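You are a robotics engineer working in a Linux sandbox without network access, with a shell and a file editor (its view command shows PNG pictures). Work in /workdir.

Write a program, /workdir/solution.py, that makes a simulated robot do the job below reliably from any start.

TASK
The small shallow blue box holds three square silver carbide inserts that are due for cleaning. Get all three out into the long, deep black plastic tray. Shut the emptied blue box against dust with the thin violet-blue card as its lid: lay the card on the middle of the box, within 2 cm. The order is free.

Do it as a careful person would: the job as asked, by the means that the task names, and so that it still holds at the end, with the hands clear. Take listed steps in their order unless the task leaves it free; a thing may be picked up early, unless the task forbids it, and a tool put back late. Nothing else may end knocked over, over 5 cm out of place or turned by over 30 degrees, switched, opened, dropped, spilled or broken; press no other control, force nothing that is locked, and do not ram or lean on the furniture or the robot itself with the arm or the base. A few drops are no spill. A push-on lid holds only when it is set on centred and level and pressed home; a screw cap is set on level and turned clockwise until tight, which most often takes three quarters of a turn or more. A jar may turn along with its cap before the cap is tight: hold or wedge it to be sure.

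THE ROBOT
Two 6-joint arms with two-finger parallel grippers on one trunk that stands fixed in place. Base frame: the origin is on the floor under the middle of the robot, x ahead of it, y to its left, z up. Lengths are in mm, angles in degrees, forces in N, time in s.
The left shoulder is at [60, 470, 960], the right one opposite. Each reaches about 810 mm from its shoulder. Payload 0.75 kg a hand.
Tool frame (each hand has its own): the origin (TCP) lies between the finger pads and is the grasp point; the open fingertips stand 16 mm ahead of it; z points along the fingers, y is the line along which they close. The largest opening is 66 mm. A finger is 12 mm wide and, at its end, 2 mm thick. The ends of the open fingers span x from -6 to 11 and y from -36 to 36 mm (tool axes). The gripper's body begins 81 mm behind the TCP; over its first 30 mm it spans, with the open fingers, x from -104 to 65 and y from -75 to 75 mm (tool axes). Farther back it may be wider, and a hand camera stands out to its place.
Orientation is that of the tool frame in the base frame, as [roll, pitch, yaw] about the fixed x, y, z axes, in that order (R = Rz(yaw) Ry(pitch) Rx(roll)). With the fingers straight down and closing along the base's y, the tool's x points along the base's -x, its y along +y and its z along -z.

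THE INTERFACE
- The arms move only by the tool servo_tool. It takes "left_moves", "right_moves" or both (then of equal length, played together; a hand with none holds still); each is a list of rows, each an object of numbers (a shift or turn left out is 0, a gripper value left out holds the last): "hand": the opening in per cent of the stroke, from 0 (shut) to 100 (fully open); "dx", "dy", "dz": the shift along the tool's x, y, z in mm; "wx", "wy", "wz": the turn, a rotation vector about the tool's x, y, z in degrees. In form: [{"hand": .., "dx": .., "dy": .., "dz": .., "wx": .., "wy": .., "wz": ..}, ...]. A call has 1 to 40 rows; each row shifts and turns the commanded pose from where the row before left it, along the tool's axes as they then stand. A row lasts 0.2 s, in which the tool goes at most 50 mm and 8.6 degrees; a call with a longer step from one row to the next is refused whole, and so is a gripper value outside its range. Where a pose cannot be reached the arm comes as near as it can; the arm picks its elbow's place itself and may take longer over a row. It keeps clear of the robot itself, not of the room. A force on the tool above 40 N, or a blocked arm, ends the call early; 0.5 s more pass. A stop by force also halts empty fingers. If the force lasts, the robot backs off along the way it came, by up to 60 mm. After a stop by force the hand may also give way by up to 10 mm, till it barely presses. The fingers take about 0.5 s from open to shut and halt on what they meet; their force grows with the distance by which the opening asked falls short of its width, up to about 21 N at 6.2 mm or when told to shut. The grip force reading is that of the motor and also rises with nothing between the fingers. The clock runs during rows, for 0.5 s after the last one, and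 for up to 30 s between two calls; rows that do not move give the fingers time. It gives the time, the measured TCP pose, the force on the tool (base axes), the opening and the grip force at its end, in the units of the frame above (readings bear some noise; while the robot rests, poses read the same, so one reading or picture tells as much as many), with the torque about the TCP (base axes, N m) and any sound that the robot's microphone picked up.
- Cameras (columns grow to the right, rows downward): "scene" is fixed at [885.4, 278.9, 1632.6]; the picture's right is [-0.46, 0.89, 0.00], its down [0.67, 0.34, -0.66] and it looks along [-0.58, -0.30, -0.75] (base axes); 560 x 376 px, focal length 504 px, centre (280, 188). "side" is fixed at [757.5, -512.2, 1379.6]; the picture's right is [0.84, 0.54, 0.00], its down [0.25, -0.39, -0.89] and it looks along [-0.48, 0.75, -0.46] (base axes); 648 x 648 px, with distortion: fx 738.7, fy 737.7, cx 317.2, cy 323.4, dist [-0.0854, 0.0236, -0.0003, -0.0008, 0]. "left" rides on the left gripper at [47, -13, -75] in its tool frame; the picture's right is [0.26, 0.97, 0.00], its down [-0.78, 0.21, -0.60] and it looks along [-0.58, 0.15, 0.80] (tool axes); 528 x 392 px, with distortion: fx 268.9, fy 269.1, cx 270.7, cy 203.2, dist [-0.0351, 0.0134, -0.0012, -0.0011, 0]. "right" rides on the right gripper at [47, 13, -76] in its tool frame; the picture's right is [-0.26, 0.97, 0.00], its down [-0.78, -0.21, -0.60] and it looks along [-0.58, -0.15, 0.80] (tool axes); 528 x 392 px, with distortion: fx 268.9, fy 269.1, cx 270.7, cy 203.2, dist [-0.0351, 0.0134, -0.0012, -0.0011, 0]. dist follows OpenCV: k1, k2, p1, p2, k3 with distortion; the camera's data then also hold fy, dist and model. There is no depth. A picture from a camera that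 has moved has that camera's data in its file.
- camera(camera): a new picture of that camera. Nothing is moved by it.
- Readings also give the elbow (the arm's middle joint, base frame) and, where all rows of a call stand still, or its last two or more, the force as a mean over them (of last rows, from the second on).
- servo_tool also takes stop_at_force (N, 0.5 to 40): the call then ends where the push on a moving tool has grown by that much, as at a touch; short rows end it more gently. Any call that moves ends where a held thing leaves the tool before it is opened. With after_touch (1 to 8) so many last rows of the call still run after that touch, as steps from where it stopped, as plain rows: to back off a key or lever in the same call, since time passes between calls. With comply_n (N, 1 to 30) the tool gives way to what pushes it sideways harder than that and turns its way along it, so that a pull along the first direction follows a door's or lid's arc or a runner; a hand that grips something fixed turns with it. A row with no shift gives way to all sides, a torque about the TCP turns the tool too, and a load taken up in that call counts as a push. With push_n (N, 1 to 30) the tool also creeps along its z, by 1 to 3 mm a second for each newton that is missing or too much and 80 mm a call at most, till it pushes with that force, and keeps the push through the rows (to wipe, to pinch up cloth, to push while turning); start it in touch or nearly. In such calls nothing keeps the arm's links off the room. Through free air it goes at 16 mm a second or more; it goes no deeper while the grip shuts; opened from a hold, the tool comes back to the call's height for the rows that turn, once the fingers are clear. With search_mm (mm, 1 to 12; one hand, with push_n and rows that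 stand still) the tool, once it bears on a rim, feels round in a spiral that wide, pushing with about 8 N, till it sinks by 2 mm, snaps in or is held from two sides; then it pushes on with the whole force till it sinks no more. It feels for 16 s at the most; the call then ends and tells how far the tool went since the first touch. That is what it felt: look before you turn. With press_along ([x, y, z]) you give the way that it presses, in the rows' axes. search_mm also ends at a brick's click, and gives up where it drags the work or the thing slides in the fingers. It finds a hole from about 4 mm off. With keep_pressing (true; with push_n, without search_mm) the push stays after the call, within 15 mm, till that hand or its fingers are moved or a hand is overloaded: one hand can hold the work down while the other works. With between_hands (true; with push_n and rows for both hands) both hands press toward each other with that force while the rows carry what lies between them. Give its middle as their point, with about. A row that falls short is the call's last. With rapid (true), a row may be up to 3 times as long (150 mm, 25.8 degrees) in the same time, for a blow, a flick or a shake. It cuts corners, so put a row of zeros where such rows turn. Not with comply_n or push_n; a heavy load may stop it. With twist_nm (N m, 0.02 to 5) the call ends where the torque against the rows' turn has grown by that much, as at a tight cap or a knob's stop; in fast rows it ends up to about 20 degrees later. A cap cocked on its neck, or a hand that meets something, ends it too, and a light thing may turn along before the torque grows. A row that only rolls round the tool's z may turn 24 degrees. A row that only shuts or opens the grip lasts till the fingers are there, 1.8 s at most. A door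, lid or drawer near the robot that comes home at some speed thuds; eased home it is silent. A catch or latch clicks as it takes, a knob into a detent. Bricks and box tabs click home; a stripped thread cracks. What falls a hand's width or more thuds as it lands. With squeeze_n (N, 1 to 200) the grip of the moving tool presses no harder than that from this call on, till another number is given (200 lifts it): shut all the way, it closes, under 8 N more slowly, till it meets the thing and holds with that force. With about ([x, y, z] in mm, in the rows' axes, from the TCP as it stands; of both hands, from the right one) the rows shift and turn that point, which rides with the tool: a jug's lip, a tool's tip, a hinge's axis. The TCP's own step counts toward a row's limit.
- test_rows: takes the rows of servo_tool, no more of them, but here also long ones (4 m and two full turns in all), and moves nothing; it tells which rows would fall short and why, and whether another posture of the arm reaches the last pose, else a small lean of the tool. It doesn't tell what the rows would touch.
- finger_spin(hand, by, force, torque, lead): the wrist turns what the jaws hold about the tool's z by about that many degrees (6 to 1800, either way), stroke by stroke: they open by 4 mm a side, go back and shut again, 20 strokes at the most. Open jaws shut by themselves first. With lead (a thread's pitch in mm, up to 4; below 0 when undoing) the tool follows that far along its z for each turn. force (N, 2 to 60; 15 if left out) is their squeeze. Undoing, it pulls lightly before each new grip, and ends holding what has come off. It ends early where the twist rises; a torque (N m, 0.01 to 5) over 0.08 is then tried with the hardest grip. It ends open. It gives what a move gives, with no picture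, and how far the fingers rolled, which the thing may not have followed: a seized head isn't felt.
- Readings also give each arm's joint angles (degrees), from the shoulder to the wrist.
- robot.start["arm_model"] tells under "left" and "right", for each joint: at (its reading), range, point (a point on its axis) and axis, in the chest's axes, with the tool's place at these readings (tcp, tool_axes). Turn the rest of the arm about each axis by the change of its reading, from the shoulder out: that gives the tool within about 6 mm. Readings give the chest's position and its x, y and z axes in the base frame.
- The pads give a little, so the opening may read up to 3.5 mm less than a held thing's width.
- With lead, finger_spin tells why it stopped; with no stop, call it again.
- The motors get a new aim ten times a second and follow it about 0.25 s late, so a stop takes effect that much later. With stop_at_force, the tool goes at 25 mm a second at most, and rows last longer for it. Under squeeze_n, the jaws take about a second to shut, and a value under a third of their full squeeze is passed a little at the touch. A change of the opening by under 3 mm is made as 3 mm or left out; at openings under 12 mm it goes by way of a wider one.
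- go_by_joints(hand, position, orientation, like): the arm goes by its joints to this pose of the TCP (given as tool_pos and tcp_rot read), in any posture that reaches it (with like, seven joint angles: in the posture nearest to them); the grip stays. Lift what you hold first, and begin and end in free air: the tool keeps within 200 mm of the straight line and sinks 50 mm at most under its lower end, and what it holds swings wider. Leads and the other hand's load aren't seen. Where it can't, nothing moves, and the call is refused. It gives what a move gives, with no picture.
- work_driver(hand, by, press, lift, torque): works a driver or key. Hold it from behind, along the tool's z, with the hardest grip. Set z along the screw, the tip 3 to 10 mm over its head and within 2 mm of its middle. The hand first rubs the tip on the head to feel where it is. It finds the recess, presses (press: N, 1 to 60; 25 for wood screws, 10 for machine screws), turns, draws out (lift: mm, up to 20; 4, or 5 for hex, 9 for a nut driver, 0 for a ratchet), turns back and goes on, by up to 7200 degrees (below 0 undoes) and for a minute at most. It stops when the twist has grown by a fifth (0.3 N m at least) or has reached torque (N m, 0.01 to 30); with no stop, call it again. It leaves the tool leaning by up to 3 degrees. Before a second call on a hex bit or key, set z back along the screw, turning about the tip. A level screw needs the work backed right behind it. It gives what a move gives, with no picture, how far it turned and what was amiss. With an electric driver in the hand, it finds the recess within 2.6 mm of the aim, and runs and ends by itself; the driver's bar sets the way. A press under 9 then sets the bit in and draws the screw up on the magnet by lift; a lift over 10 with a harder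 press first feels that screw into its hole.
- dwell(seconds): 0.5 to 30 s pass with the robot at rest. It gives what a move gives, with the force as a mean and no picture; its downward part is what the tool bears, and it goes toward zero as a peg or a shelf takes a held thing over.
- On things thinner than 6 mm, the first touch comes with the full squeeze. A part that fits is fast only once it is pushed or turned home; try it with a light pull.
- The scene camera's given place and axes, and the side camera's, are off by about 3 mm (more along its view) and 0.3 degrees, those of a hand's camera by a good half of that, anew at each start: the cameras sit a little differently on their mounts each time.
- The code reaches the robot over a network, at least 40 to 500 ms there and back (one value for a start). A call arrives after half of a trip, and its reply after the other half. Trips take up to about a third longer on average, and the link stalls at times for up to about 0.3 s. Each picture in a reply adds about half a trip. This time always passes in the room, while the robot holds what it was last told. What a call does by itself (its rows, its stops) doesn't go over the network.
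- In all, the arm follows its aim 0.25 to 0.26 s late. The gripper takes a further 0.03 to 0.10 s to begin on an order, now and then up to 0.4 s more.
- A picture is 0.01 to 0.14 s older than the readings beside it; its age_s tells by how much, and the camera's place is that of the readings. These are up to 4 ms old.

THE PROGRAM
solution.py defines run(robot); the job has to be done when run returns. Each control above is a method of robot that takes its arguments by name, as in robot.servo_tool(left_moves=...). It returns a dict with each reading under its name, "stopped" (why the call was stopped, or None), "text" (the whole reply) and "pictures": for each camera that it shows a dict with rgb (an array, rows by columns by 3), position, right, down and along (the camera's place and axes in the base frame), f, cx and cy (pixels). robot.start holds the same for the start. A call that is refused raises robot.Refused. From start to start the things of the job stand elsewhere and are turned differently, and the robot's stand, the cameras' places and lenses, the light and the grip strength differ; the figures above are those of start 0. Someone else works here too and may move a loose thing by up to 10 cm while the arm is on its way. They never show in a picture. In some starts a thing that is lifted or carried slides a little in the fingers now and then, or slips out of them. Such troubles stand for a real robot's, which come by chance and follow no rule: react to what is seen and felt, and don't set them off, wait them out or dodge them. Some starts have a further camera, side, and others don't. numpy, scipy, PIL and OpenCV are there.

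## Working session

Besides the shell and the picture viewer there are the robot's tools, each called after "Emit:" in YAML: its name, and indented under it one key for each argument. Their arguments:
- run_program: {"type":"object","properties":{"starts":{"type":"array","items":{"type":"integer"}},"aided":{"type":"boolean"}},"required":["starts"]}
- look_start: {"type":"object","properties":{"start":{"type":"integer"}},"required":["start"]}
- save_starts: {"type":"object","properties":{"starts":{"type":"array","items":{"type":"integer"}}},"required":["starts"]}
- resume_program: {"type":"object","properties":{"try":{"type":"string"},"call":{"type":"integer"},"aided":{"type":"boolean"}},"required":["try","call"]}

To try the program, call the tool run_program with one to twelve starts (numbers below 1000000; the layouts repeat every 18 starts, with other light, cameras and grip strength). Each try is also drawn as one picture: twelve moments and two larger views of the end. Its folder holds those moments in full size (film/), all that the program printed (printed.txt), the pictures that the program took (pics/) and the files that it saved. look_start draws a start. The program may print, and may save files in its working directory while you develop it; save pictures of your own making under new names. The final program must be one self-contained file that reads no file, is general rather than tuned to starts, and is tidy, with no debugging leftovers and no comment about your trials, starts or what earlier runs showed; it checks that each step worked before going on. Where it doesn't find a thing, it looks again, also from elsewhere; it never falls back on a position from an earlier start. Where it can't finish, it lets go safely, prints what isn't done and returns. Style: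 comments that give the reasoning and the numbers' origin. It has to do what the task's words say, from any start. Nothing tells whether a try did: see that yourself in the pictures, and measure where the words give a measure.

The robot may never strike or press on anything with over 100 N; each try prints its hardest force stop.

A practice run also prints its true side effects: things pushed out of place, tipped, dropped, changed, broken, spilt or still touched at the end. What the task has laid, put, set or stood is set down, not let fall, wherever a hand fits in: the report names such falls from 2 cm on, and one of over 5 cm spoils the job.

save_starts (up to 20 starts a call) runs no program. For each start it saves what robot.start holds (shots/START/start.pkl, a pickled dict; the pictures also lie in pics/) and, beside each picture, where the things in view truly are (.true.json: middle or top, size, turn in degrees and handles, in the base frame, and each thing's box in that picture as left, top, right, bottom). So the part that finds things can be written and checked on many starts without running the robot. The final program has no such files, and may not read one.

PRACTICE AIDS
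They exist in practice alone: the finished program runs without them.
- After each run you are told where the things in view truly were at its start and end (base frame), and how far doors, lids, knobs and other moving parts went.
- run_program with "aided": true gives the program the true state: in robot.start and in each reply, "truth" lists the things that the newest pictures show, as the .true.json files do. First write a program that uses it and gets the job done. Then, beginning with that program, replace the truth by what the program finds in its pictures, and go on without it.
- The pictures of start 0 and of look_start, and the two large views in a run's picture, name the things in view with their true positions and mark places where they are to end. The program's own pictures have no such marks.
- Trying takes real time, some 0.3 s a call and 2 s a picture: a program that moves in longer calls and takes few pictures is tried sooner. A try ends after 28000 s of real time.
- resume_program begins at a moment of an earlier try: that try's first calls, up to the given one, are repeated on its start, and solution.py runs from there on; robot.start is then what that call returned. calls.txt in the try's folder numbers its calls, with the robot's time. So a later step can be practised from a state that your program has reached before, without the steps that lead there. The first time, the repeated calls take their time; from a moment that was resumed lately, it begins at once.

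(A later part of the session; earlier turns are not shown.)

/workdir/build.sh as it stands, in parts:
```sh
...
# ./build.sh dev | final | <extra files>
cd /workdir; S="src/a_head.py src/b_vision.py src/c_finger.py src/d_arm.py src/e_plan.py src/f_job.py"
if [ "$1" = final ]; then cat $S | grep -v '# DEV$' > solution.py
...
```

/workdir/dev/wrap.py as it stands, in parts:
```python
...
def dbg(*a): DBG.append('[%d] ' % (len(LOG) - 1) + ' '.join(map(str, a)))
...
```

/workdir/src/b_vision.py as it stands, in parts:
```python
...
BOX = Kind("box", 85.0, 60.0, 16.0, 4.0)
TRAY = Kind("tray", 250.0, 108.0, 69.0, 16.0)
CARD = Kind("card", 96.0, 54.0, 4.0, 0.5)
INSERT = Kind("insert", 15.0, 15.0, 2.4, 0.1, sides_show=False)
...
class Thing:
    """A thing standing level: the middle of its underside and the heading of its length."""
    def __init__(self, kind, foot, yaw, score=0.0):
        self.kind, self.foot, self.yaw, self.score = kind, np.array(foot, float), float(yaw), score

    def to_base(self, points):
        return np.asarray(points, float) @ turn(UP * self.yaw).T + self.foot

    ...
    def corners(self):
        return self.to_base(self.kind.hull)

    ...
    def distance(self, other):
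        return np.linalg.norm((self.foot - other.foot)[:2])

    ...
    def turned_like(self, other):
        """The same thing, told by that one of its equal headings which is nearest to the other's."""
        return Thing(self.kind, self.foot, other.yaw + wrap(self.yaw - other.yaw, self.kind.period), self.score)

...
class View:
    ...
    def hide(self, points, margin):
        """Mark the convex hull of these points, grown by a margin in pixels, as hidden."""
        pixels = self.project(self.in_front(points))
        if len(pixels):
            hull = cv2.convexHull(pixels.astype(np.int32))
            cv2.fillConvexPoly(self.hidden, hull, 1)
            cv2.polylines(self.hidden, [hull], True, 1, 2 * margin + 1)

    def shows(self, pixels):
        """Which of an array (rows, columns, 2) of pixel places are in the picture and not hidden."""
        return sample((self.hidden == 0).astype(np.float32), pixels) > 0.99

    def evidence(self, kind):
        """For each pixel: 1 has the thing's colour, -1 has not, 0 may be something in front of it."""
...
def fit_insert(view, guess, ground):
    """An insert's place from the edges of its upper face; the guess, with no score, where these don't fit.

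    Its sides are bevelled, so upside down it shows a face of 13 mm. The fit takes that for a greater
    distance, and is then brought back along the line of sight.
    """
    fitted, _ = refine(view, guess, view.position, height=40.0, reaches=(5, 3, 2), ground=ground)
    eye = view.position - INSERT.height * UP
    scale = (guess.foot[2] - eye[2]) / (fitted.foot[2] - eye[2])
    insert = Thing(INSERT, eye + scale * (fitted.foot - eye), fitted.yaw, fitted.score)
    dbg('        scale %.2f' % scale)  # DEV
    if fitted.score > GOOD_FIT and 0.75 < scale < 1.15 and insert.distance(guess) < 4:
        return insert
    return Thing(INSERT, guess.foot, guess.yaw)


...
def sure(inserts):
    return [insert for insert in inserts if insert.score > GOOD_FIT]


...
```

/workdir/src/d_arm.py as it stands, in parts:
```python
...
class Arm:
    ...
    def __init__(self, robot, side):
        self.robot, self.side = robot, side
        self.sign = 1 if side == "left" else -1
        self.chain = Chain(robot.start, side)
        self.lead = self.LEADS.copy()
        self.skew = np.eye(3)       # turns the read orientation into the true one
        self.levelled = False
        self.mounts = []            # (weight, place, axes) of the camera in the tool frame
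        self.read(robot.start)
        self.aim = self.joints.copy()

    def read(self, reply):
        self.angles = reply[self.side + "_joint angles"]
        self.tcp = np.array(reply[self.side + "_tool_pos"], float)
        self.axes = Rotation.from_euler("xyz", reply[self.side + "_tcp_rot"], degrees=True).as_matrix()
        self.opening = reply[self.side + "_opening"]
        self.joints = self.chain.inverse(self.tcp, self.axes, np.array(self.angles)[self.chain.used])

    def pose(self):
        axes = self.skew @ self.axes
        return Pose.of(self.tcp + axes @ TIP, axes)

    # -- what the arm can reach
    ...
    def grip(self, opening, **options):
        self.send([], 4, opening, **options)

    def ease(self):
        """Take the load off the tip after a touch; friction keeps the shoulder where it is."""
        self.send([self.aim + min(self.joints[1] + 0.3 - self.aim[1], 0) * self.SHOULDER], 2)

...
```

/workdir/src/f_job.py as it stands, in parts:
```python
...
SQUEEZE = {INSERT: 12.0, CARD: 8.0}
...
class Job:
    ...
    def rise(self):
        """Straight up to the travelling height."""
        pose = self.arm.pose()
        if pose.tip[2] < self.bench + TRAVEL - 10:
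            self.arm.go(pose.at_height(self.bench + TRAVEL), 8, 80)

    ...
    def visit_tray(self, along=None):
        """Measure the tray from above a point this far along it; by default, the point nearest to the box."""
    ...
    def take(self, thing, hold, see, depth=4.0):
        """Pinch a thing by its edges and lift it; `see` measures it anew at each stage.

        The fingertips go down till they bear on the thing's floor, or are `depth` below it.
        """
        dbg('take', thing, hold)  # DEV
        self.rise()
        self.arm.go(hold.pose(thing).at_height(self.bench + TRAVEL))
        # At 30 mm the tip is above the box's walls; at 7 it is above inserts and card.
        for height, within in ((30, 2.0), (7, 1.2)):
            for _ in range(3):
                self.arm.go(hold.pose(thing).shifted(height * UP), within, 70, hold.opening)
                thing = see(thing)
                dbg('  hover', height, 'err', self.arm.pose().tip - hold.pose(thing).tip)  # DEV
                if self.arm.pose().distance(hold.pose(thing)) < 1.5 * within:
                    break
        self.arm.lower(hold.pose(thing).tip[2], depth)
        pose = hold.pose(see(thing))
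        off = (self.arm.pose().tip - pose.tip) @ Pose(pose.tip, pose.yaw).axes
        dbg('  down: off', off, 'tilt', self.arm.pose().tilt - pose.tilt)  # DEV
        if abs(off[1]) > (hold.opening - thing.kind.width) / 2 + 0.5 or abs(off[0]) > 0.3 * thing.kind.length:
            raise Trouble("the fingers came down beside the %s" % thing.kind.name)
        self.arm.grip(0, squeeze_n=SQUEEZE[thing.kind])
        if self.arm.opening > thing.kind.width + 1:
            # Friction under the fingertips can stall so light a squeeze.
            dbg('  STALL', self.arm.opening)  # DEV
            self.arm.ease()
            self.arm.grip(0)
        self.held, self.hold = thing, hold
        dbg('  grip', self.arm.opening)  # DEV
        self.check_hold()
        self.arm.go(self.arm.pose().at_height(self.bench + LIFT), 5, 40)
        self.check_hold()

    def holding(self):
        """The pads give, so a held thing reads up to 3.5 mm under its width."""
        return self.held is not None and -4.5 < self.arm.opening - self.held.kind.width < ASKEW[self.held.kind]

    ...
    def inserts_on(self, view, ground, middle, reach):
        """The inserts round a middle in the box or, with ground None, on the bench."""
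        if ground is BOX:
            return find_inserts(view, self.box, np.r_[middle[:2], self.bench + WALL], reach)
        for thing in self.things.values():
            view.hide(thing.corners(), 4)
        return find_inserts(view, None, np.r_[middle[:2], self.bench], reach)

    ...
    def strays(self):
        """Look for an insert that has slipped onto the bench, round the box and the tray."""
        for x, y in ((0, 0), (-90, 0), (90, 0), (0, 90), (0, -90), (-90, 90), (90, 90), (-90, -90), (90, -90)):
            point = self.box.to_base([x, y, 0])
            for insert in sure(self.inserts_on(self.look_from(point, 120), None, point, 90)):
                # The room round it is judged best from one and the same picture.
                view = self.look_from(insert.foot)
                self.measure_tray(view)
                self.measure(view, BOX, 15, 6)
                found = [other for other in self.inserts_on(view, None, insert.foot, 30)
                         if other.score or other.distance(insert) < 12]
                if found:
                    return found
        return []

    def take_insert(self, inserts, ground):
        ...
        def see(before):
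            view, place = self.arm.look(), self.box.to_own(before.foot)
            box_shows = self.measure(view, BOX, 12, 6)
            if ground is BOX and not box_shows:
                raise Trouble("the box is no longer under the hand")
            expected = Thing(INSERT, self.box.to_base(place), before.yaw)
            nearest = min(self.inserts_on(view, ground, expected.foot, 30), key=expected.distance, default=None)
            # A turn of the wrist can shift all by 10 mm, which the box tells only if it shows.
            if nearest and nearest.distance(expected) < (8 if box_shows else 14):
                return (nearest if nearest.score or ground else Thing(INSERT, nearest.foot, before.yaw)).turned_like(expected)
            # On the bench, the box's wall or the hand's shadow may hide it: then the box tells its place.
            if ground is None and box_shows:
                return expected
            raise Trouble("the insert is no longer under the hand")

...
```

View /tmp/m.png

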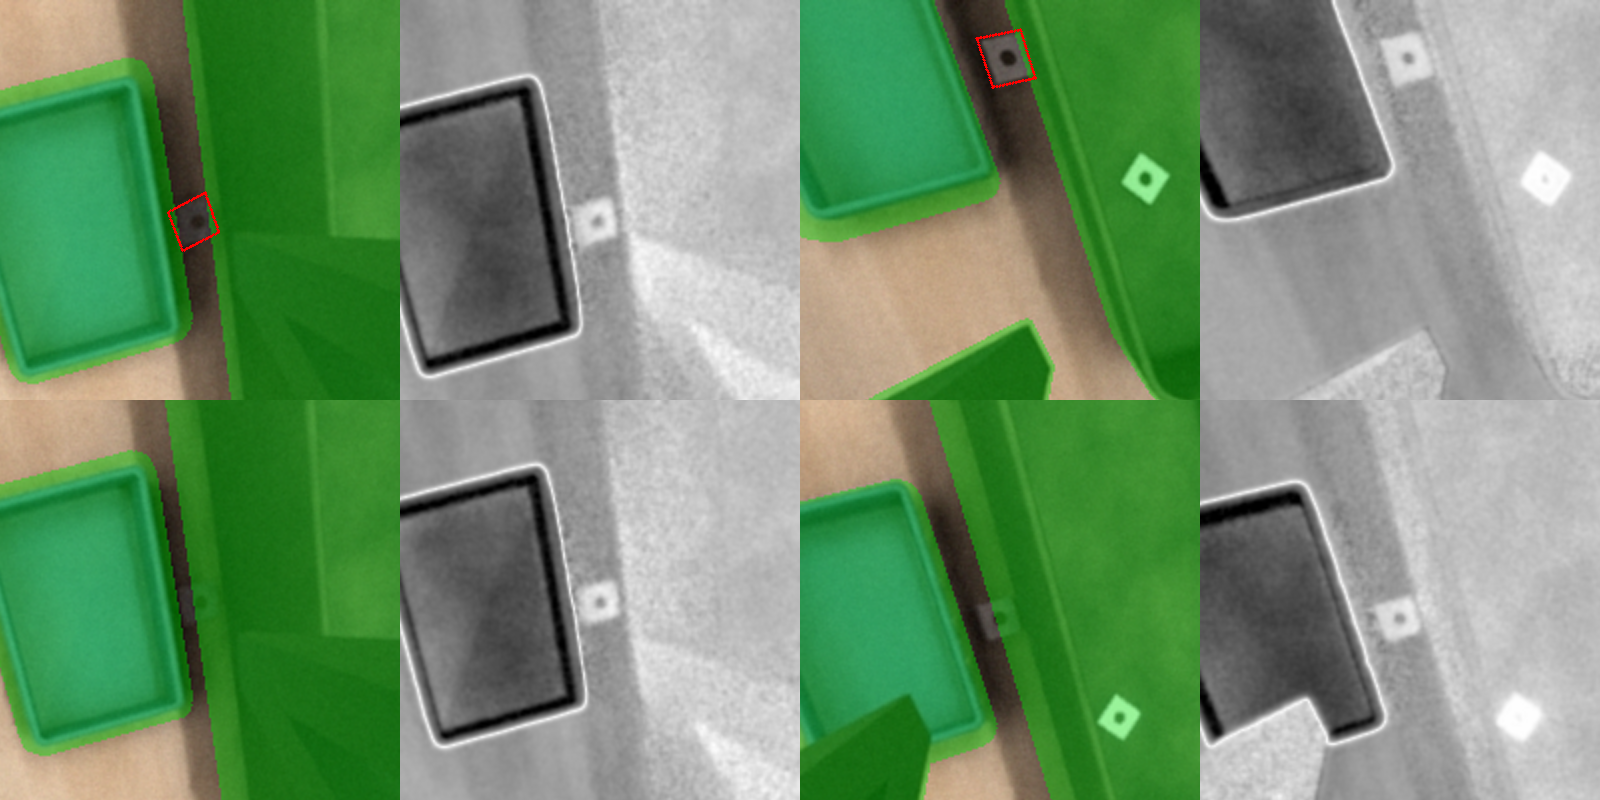

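```bash
cd /workdir && python3 - <<'EOF'
p='src/a_head.py'; s=open(p).read(); open(p,'w').write(s)
p='src/b_vision.py'; s=open(p).read()
s=s.replace('''        self.kind, self.foot, self.yaw, self.score = kind, np.array(foot, float), float(yaw), score

''','''        self.kind, self.foot, self.yaw, self.score = kind, np.array(foot, float), float(yaw), score
        self.flipped = False

''') if 'self.kind, self.foot, self.yaw' in s else s
s=s.replace('''    dbg('        scale %.2f' % scale)  # DEV
''','''    insert.flipped = scale < 0.95
    dbg('        scale %.2f' % scale)  # DEV
''')
open(p,'w').write(s)
p='src/d_arm.py'; s=open(p).read()
s=s.replace('''        self.mounts = []            # (weight, place, axes) of the camera in the tool frame
''','''        self.mounts = []            # (weight, place, axes) of the camera in the tool frame
        self.covered = None         # the pixels that the fingers covered in its last picture
''')
s=s.replace('''        axes = self.skew @ self.axes
        view.position, view.axes = self.tcp + axes @ view.position, axes @ view.axes
''','''        self.covered = view.hidden.copy()
        axes = self.skew @ self.axes
        view.position, view.axes = self.tcp + axes @ view.position, axes @ view.axes
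''')
open(p,'w').write(s)
p='src/f_job.py'; s=open(p).read()
s=s.replace('''        for thing in self.things.values():
            view.hide(thing.corners(), 4)
        return find_inserts''','''        # One may lie right against the box or the tray. So box and card are left out by their colours,
        # and of the tray only what is at least 6 mm within its outline.
        view.hidden = self.arm.covered.copy()
        view.hidden[cv2.dilate(np.maximum(view.evidence(BOX), view.evidence(CARD)), np.ones((5, 5))) > 0] = 1
        view.hide(self.tray.to_base(TRAY.hull * [1 - 12 / TRAY.length, 1 - 12 / TRAY.width, 1]), 0)
        return find_inserts''')
s=s.replace('''            nearest = min(self.inserts_on(view, ground, expected.foot, 30), key=expected.distance, default=None)
            # A turn of the wrist can shift all by 10 mm, which the box tells only if it shows.
            if nearest and nearest.distance(expected) < (8 if box_shows else 14):
                return (nearest if nearest.score or ground else Thing(INSERT, nearest.foot, before.yaw)).turned_like(expected)
''','''            # A turn of the wrist can shift all by 10 mm, which the box tells only if it shows.
            near = [other for other in self.inserts_on(view, ground, expected.foot, 30)
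                    if other.distance(expected) < (8 if box_shows else 14)]
            if near:
                return min(sure(near) or near, key=expected.distance).turned_like(expected)
''')
s=s.replace('''        """Look for an insert that has slipped onto the bench, round the box and the tray."""
''','''        """Look for an insert that has slipped onto the bench, round the box and the tray."""
        self.visit_tray()
''')
s=s.replace('''                found = [other for other in self.inserts_on(view, None, insert.foot, 30)
                         if other.score or other.distance(insert) < 12]
                if found:
                    return found
''','''                found = self.inserts_on(view, None, insert.foot, 30)
                found = sure(found) or [other for other in found if other.distance(insert) < 10][:1]
                if found:
                    return found
''')
old=s[s.index("        self.arm.grip(0, squeeze_n=SQUEEZE[thing.kind])"):s.index("        self.held, self.hold = thing, hold")]
s=s.replace(old,"        self.pinch(thing.kind, flipped)\n")
s=s.replace('''        dbg('take', thing, hold)  # DEV
        self.rise()
''','''        dbg('take', thing, hold, 'FLIPPED' * thing.flipped)  # DEV
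        flipped = thing.flipped
        self.rise()
''')
s=s.replace('''    def holding(self):
''','''    def pinch(self, kind, flipped):
        if flipped:
            # Upside down, an insert offers only its bevels, which squeeze it out of a firm grip.
            # The pads get a bite on them by snapping shut, and keep it under a light squeeze.
            self.arm.grip(0, squeeze_n=200)
        self.arm.grip(0, squeeze_n=SQUEEZE[kind] / (2 if flipped else 1))
        if self.arm.opening > kind.width + 1:
            # Friction under the fingertips can stall so light a squeeze.
            dbg('  STALL', self.arm.opening)  # DEV
            self.arm.ease()
            self.arm.grip(0)

    def holding(self):
''')
open(p,'w').write(s)
EOF
grep -n "flipped" src/*.py | head; grep -n "class Thing" -A6 src/*.py
```

```text
src/b_vision.py:30:        self.flipped = False
src/b_vision.py:319:    insert.flipped = scale < 0.95
src/f_job.py:212:        dbg('take', thing, hold, 'FLIPPED' * thing.flipped)  # DEV
src/f_job.py:213:        flipped = thing.flipped
src/f_job.py:230:        self.pinch(thing.kind, flipped)
src/f_job.py:237:    def pinch(self, kind, flipped):
src/f_job.py:238:        if flipped:
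src/f_job.py:242:        self.arm.grip(0, squeeze_n=SQUEEZE[kind] / (2 if flipped else 1))
src/b_vision.py:25:class Thing:
src/b_vision.py-26-    """A thing standing level: the middle of its underside and the heading of its length."""
src/b_vision.py-27-
src/b_vision.py-28-    def __init__(self, kind, foot, yaw, score=0.0):
src/b_vision.py-29-        self.kind, self.foot, self.yaw, self.score = kind, np.array(foot, float), float(yaw), score
src/b_vision.py-30-        self.flipped = False
src/b_vision.py-31-
```

```bash
cd /workdir && ls && cat build.sh && wc -l src/*.py && ls runs | tail -30
```

```text
__pycache__
build.sh
dev
pics
runs
shots
solution.py
src
start0
summ.py
#!/bin/bash
# ./build.sh dev | final | <extra files>
cd /workdir; S="src/a_head.py src/b_vision.py src/c_finger.py src/d_arm.py src/e_plan.py src/f_job.py"
if [ "$1" = final ]; then cat $S | grep -v '# DEV$' > solution.py
elif [ "$1" = dev ]; then cat $S dev/wrap.py > solution.py
else cat $S "$@" dev/wrap.py > solution.py; fi
python3 -m py_compile solution.py; date
   51 src/a_head.py
  384 src/b_vision.py
   81 src/c_finger.py
  317 src/d_arm.py
  121 src/e_plan.py
  643 src/f_job.py
 1597 total
010_start7
010_start9
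011_start0
011_start11
011_start12
011_start14
011_start16
011_start17
011_start4
011_start8
012_start1
012_start16
012_start3
012_start7
012_start8
012_start9
013_start0
013_start1
013_start16
013_start2
013_start7
013_start9
014_start0
014_start13
014_start16
014_start2
014_start5
014_start7
015_start13
016_start13
```

```bash
cd /workdir && cat src/a_head.py src/b_vision.py
```

```text
"""Move three carbide inserts from the blue box into the black tray, then shut the box with the card.

Units are mm, degrees, N and s; places are in the base frame unless a comment says otherwise.
"""
from functools import cache
from itertools import pairwise, product

import cv2
import numpy as np
from scipy.spatial.transform import Rotation

UP = np.array([0.0, 0.0, 1.0])


class Trouble(Exception):
    """A step that didn't work."""


# ---------------------------------------------------------------- geometry

def turn(vector):
    """Rotation matrix of a rotation vector in degrees."""
    return cv2.Rodrigues(np.radians(np.array(vector, float)))[0]


def turn_of(matrix):
    """Rotation vector, in degrees, of a rotation matrix."""
    return Rotation.from_matrix(matrix).as_rotvec(degrees=True)


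def unit(vector):
    return vector / max(np.linalg.norm(vector), 1e-9)


def heading(yaw):
    """Level unit vector at this angle from the base's x."""
    return np.array([np.cos(np.radians(yaw)), np.sin(np.radians(yaw)), 0.0])


def wrap(angle, period):
    """The angle brought into +-period/2."""
    return (angle + period / 2) % period - period / 2


def rounded_outline(length, width, radius, z):
    """Points round a rectangle with rounded corners, its length along x."""
    points = []
    for start, sx, sy in ((0, 1, 1), (90, -1, 1), (180, -1, -1), (270, 1, -1)):
        corner = np.array([sx * (length / 2 - radius), sy * (width / 2 - radius), z])
        points += [corner + radius * heading(start + a) for a in (0, 30, 60, 90)]
    return np.array(points)


# ---------------------------------------------------------------- the things

class Kind:
    """Outer measures of a thing, and the convex hull that gives its outline in a picture."""

    def __init__(self, name, length, width, height, corner, sides_show=True):
        self.name, self.length, self.width, self.height, self.corner = name, length, width, height, corner
        top = rounded_outline(length, width, corner, height)
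        self.hull = np.vstack([top - sides_show * height * UP, top])
        self.rim = np.linspace(top, np.roll(top, 1, axis=0), 12).reshape(-1, 3)
        self.period = 90 if length == width else 180


# Measures of the things, with corner radii read off close-up pictures.
BOX = Kind("box", 85.0, 60.0, 16.0, 4.0)
TRAY = Kind("tray", 250.0, 108.0, 69.0, 16.0)
CARD = Kind("card", 96.0, 54.0, 4.0, 0.5)
INSERT = Kind("insert", 15.0, 15.0, 2.4, 0.1, sides_show=False)
WALL = 4.0          # the floors of box and tray are this thick, and their walls no thicker
ROUGH = 20.0        # a fixed camera and a hand's may differ by this much on a thing's place


class Thing:
    """A thing standing level: the middle of its underside and the heading of its length."""

    def __init__(self, kind, foot, yaw, score=0.0):
        self.kind, self.foot, self.yaw, self.score = kind, np.array(foot, float), float(yaw), score
        self.flipped = False

    def to_base(self, points):
        return np.asarray(points, float) @ turn(UP * self.yaw).T + self.foot

    def to_own(self, points):
        return (np.asarray(points, float) - self.foot) @ turn(UP * self.yaw)

    def corners(self):
        return self.to_base(self.kind.hull)

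    def outside(self, points):
        """Level distance from the thing's outline; below 0 within it."""
        k = self.kind
        beyond = np.abs(self.to_own(points)[..., :2]) - [k.length / 2 - k.corner, k.width / 2 - k.corner]
        return np.linalg.norm(np.maximum(beyond, 0), axis=-1) + np.minimum(beyond.max(-1), 0) - k.corner

    def distance(self, other):
        return np.linalg.norm((self.foot - other.foot)[:2])

    def agrees_with(self, other):
        return self.distance(other) < ROUGH and abs(wrap(self.yaw - other.yaw, self.kind.period)) < 7

    def shifted(self, by):
        return Thing(self.kind, self.foot + by, self.yaw, self.score)

    def at_height(self, z):
        return self.shifted(UP * (z - self.foot[2]))

    def turned_like(self, other):
        """The same thing, told by that one of its equal headings which is nearest to the other's."""
        return Thing(self.kind, self.foot, other.yaw + wrap(self.yaw - other.yaw, self.kind.period), self.score)

    def __repr__(self):
        return "%s at (%.1f, %.1f, %.1f), turned %.1f" % (self.kind.name, *self.foot, self.yaw)


# ---------------------------------------------------------------- seeing

class View:
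    """A picture with its camera. `hidden` marks the pixels where something known stands in the way."""

    def __init__(self, picture):
        self.rgb = np.ascontiguousarray(picture["rgb"], np.uint8)
        self.position = np.array(picture["position"], float)
        axes = np.column_stack([picture["right"], picture["down"], picture["along"]])
        self.axes = Rotation.from_matrix(axes).as_matrix()
        self.focal = np.array([picture["f"], picture.get("fy", picture["f"])], float)
        self.centre = np.array([picture["cx"], picture["cy"]], float)
        self.dist = np.array(picture.get("dist", np.zeros(5)), float)
        self.smooth = cv2.GaussianBlur(self.rgb.astype(np.float32), (0, 0), 0.7)
        self.hidden = np.zeros(self.rgb.shape[:2], np.uint8)

    def project(self, points):
        local = (np.asarray(points, float) - self.position) @ self.axes
        depth = np.maximum(local[..., 2], 1.0)
        x, y = local[..., 0] / depth, local[..., 1] / depth
        # The lens polynomial holds only within the picture, whose corners lie at r^2 = 1.7 at most.
        r2 = np.minimum(x * x + y * y, 2.0)
        k1, k2, p1, p2, k3 = self.dist
        gain = 1 + r2 * (k1 + r2 * (k2 + r2 * k3))
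        xy = np.clip(x * y, -1, 1)
        u = x * gain + 2 * p1 * xy + p2 * (r2 + 2 * np.minimum(x * x, r2))
        v = y * gain + 2 * p2 * xy + p1 * (r2 + 2 * np.minimum(y * y, r2))
        return np.stack([u, v], -1) * self.focal + self.centre

    def in_front(self, points):
        """Corners of the points' convex hull, cut off 10 mm ahead of the camera: nothing behind it has a pixel."""
        depth = (points - self.position) @ self.axes[:, 2] - 10
        ahead = depth > 0
        share = depth[ahead, None] / (depth[ahead, None] - depth[~ahead])
        cuts = points[ahead, None] + share[..., None] * (points[~ahead] - points[ahead, None])
        return np.vstack([points[ahead], cuts.reshape(-1, 3)])

    def hide(self, points, margin):
        """Mark the convex hull of these points, grown by a margin in pixels, as hidden."""
        pixels = self.project(self.in_front(points))
        if len(pixels):
            hull = cv2.convexHull(pixels.astype(np.int32))
            cv2.fillConvexPoly(self.hidden, hull, 1)
            cv2.polylines(self.hidden, [hull], True, 1, 2 * margin + 1)

    def shows(self, pixels):
        """Which of an array (rows, columns, 2) of pixel places are in the picture and not hidden."""
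        return sample((self.hidden == 0).astype(np.float32), pixels) > 0.99

    def evidence(self, kind):
        """For each pixel: 1 has the thing's colour, -1 has not, 0 may be something in front of it."""
        hue, saturation, value = cv2.split(cv2.cvtColor(self.smooth, cv2.COLOR_RGB2HSV))
        # Under the room's lights the box has a hue of 212 to 217 degrees and the card of 236 to 261.
        blue = (hue > 195) & (hue < 226) & (saturation > 0.27) & (value > 35)
        violet = (hue > 228) & (hue < 285) & (saturation > 0.13) & (value > 60)
        # The tray and the robot mostly have a quarter of the bench's brightness. The tray's floor, lit
        # by the bench, reaches 0.6 of it, as shadows do. Only dark wood has a saturation over 0.55.
        share = value / np.percentile(value, 98)
        dark = (share < 0.62) & ~blue & ~violet
        if kind is TRAY:
            votes = np.where(dark & (saturation * value < 0.5 * value + 3), np.clip((0.55 - share) / 0.15, 0, 1), -1.0)
        else:
            votes = np.where(dark, 0.0, -1.0)
            patches = cv2.morphologyEx((blue if kind is BOX else violet).astype(np.uint8), cv2.MORPH_OPEN, np.ones((3, 3)))
            # Filling each patch's hull counts the inserts as part of the box.
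            for contour in cv2.findContours(patches, cv2.RETR_EXTERNAL, cv2.CHAIN_APPROX_SIMPLE)[0]:
                cv2.fillConvexPoly(votes, cv2.convexHull(contour), 1.0)
        return (votes * (self.hidden == 0)).astype(np.float32)

    def contrast(self, kind, ground=None, log=False):
        """A grey picture in which a thing is bright against its ground: the box, the tray or (None) the bench.

        On the log scale, in per cent, a contrast is the same in the hand's shadow and at any exposure.
        """
        if kind is TRAY:
            # Brightness tells the rim from shadows on the bench, and colour from dark wood beside it.
            value = self.smooth.max(2)
            value = np.where(self.evidence(TRAY) >= 0, value, np.maximum(value, 0.6 * np.percentile(value, 98)))
            return cv2.GaussianBlur(-100 * np.log(value + 10), (0, 0), 0.7)
        if kind is CARD and ground is BOX:
            return 50 * cv2.GaussianBlur(self.evidence(CARD), (0, 0), 0.7)
        on_bench = kind is INSERT and ground is None
        red, _, blue = cv2.split(100 * np.log(self.smooth + 10) if log or on_bench else self.smooth)
        if on_bench:
            # Silver has no colour, unlike the bench and the box that it may lie against.
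            return -np.abs(blue - red)
        if ground is TRAY:
            return blue
        return red - blue / 2 if ground is BOX else blue - red


def sample(image, pixels):
    """Values of an image at an array (rows, columns, 2) of pixel places; 0 outside it."""
    return cv2.remap(image, np.clip(pixels, -9000, 9000).astype(np.float32), None, cv2.INTER_LINEAR)


def level_grid(middle, reach, step):
    """Points of a level square grid round a middle; x grows with the column and y with the row."""
    ticks = step * np.arange(-np.ceil(reach / step), np.ceil(reach / step) + 1)
    x, y = np.meshgrid(ticks, ticks)
    return np.stack([x, y, 0 * x], -1) + middle


def stencils(kind, yaw, step, band, hole=0.0):
    """Weights for the mean over a thing's footprint, and for the mean over a band round it."""
    grid = level_grid(np.zeros(3), np.hypot(kind.length, kind.width) / 2 + band, step)
    distance = Thing(kind, np.zeros(3), yaw).outside(grid)
    inner = np.clip(0.5 - distance / step, 0, 1)
    ring = np.clip(0.5 + (band - distance) / step, 0, 1) - inner
    inner *= np.linalg.norm(grid, axis=-1) >= hole
    return inner / inner.sum(), ring / ring.sum()


def footprint_votes(views, kind, grid, levels=(0, 1)):
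    """The pictures' evidence that each grid point lies under a thing.

    That is so only if both the point and the one at the thing's height fall within its outline, so
    the lesser vote of the two levels gives the footprint without any smear from perspective.
    """
    votes = 0
    for view in views:
        evidence = view.evidence(kind)
        votes += np.min([sample(evidence, view.project(grid + UP * level * kind.height)) for level in levels], 0)
    return np.clip(votes, -1, 1)


def locate(views, guess, reach, swing=90, levels=(0, 1)):
    """The best fit of a thing within `reach` and `swing` degrees of a guess; its score is the share seen."""
    kind = guess.kind
    step = kind.width / 30
    grid = level_grid(guess.foot, reach + 0.75 * kind.length, step)
    allowed = (np.abs(grid - guess.foot).max(-1) <= reach).astype(np.uint8)
    votes = footprint_votes(views, kind, grid, levels)
    # The thing's colour may occur round it, but another colour can't on it: that counts the more.
    inside, around = np.minimum(votes, 2.5 * votes), np.maximum(votes, 0)
    # Where only a part shows, many places fit alike; a slight pull then keeps the guess.
    pull = 0.03 * np.linalg.norm(grid - guess.foot, axis=-1) / reach

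    def best_at(yaw):
        inner, ring = stencils(kind, yaw, step, 5 * step)
        scores = cv2.filter2D(inside, -1, inner) - cv2.filter2D(around, -1, ring) - pull
        _, score, _, (column, row) = cv2.minMaxLoc(scores, allowed)
        return Thing(kind, grid[row, column], yaw, score)

    best = lambda yaws: max(map(best_at, yaws), key=lambda thing: thing.score)
    rough = best(guess.yaw + np.arange(-90, 90, 10)).yaw if swing > 10 else guess.yaw
    return best(rough + np.linspace(-1, 1, 9) * min(swing, 6))


def contradicted(view, thing):
    """The share of a thing's visible footprint, its border left out, where another colour shows."""
    grid = level_grid(thing.foot, 0.6 * thing.kind.length, thing.kind.width / 30)
    votes = footprint_votes([view], thing.kind, grid)[thing.outside(grid) < -0.06 * thing.kind.width]
    return (votes < -0.5).sum() / max((np.abs(votes) > 0.5).sum(), 1)


def find_edges(image, pixels, normals, reach):
    """From each pixel, the steepest fall of the image along its normal: its place and its height."""
    offsets = np.arange(-reach, reach + 0.01, 0.25)
    line = pixels[:, None] + normals[:, None] * offsets[None, :, None]
    fall = sample(image, line - normals[:, None]) - sample(image, line + normals[:, None])
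    peak = fall.max(1)
    # The centroid of the peak's upper part places the edge to about a tenth of a pixel.
    weight = np.maximum(fall - 0.6 * peak[:, None], 0) * (np.abs(offsets - offsets[fall.argmax(1), None]) < 2)
    shift = (weight * offsets).sum(1) / np.maximum(weight.sum(1), 1e-6)
    return pixels + normals * shift[:, None], peak


def fit_edges(project, start, spread, guess, edges, normals):
    """Parameters that bring projected points onto their edges, held to `start` within `spread`."""
    x = guess.copy()
    misfit = lambda values: ((project(values) - edges) * normals).sum(1)
    for _ in range(5):
        error = misfit(x)
        slope = np.column_stack([(misfit(x + d) - error) / 0.01 for d in 0.01 * np.eye(len(x))])
        # Cauchy weights drop false edges. Neighbouring points share their errors, so each is
        # trusted to a pixel only.
        weight = 1 / (1 + (error / max(0.4, 1.5 * np.median(np.abs(error)))) ** 2)
        normal = slope.T @ (slope * weight[:, None]) + np.diag(spread ** -2.0)
        x -= np.linalg.solve(normal, slope.T @ (weight * error) + (x - start) / spread ** 2)
    return x, np.abs(misfit(x))


def edge_normals(view, points, ahead):
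    """Normals in the picture of edges that run from each point toward the one ahead of it."""
    along = view.project(ahead) - view.project(points)
    return along[:, ::-1] * [1, -1] / np.maximum(np.linalg.norm(along, axis=1, keepdims=True), 1e-9)


def outline_points(view, corners):
    """Points about 3 px apart along the outline of a convex body, with outward normals in the picture."""
    corners = view.in_front(corners)
    pixels = view.project(corners)
    ring = cv2.convexHull(pixels.astype(np.float32), returnPoints=False).ravel() if len(pixels) else []
    points, ahead = [np.zeros((0, 3))], [np.zeros((0, 3))]
    for a, b in zip(ring, np.roll(ring, -1)):
        length = np.linalg.norm(pixels[b] - pixels[a])
        if length > 8:
            shares = np.linspace(0, 1, min(int(length / 3), 150) + 2)[1:-1, None]
            points.append(corners[a] + shares * (corners[b] - corners[a]))
            ahead.append(points[-1] + 0.001 * (corners[b] - corners[a]))
    return np.vstack(points), edge_normals(view, np.vstack(points), np.vstack(ahead))


# A fit is believed when this share of the visible outline lies on edges.
GOOD_FIT = 0.6


def refine(view, thing, pivot, place=30.0, height=0.01, tilt=0.01, reaches=(10, 6, 3, 2), ground=None):
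    """Fit a thing's outline to its edges in one picture, held to the guess within the given spreads.

    The thing stands level, so any tilt that the fit needs is an error in the hand's read
    orientation. Returns the thing, whose score is the share of its visible outline that was found,
    and the turn about the pivot that puts the view right.
    """
    image = view.contrast(thing.kind, ground)
    start = np.r_[thing.foot, thing.yaw, 0, 0]
    spread = np.array([place, place, height, place / 2, tilt, tilt])

    def as_seen(x, own):
        return (Thing(thing.kind, x[:3], x[3]).to_base(own) - pivot) @ turn([x[4], x[5], 0]) + pivot

    x = start.copy()
    for reach in reaches:
        points, normals = outline_points(view, as_seen(x, thing.kind.hull))
        if len(points) < 12:
            break
        own = Thing(thing.kind, x[:3], x[3]).to_own((points - pivot) @ turn([x[4], x[5], 0]).T + pivot)
        edges, fall = find_edges(image, view.project(points), normals, reach)
        visible = view.shows(edges[:, None] + normals[:, None] * [[-3], [3]]).all(1)
        use = visible & (fall > 8)
        if use.sum() < 12:
            break
        x, error = fit_edges(lambda v: view.project(as_seen(v, own[use])), start, spread, x, edges[use], normals[use])
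    else:
        # Inserts show whole; of the larger things a part will do.
        least = 0.8 if thing.kind is INSERT else 0.1 if thing.kind is TRAY else 0.35
        share = (error < reaches[-1] / 2).sum() / max(visible.sum(), least * len(points))
        return Thing(thing.kind, x[:3], x[3], share), turn([x[4], x[5], 0])
    return Thing(thing.kind, thing.foot, thing.yaw), np.eye(3)


def fit_insert(view, guess, ground):
    """An insert's place from the edges of its upper face; the guess, with no score, where these don't fit.

    Its sides are bevelled, so upside down it shows a face of 13 mm. The fit takes that for a greater
    distance, and is then brought back along the line of sight.
    """
    fitted, _ = refine(view, guess, view.position, height=40.0, reaches=(5, 3, 2), ground=ground)
    eye = view.position - INSERT.height * UP
    scale = (guess.foot[2] - eye[2]) / (fitted.foot[2] - eye[2])
    insert = Thing(INSERT, eye + scale * (fitted.foot - eye), fitted.yaw, fitted.score)
    insert.flipped = scale < 0.95
    dbg('        scale %.2f' % scale)  # DEV
    if fitted.score > GOOD_FIT and 0.75 < scale < 1.15 and insert.distance(guess) < 4:
        return insert
    return Thing(INSERT, guess.foot, guess.yaw)


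# An insert stands out by about 70 % in the box or the tray and 25 % on the bench; over a third of that must show.
LEAST_CONTRAST = {BOX: 25, TRAY: 25, None: 9}


def find_inserts(view, ground, middle, reach):
    """The inserts within reach of a middle, on the floor of the box or the tray or (ground None) on the bench.

    Those with no score stand out like an insert, but their outline doesn't fit: they may lie aslant, or be something else.
    """
    kind = ground and ground.kind
    step = 0.75
    grid = level_grid(middle, reach + INSERT.length, step)
    pixels = view.project(grid + UP * INSERT.height)
    seen = view.shows(pixels)
    if ground:
        seen &= ground.outside(grid) < -WALL / 2
    allowed = seen & (np.abs(grid - middle).max(-1) <= reach)
    if not allowed.any():
        return []
    image = sample(view.contrast(INSERT, kind, log=True), pixels)
    blank = np.median(image[seen])
    image[~seen] = blank
    # The stencils leave out the countersunk hole, 9 mm across, through which the ground shows.
    weights = {yaw: np.subtract(*stencils(INSERT, yaw, step, 2.0, 4.5)) for yaw in range(0, 90, 10)}

    def best_at(yaw):
        _, score, _, (column, row) = cv2.minMaxLoc(cv2.filter2D(image, -1, weights[yaw]), allowed.astype(np.uint8))
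        return Thing(INSERT, grid[row, column], yaw, score)

    found = []
    for _ in range(12):
        best = max(map(best_at, weights), key=lambda thing: thing.score)
        if best.score < LEAST_CONTRAST[kind]:
            break
        # Inserts may touch: blanking this one lets its neighbour stand out.
        image[best.outside(grid) < 0.5] = blank
        allowed &= best.outside(grid) > 4
        found.append(fit_insert(view, best, kind))
        dbg('      cand', best, round(best.score), '->', found[-1].foot, round(found[-1].yaw), round(found[-1].score, 2))  # DEV
    return found


def sure(inserts):
    return [insert for insert in inserts if insert.score > GOOD_FIT]


def fit_tray(view, guess, pivot):
    """The tray's rim in a view from above it, near a guess.

    Shadows and dark things beside the rim make false edges, and a single fit may settle on them.
    Only the true place fits on both sides at once, so the best of several starts is taken; of
    nearly equal ones, the nearest to the guess.
    """
    rough = locate([view], guess, 30, 6)
    starts = [Thing(TRAY, near.to_base([0, side, 0]), guess.yaw + swing)
              for near, side, swing in product((guess, rough), (0, 5, -5), (0, 3, -3))]
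    # From so near, the hand's own errors of height and tilt show, and the fit must allow for them.
    fits = [refine(view, start, pivot, place=5.0, height=4.0, tilt=0.7, reaches=(12, 7, 4, 3))[0] for start in starts]
    return max(fits, key=lambda fit: fit.score - 0.008 * fit.distance(guess)).at_height(guess.foot[2])
```

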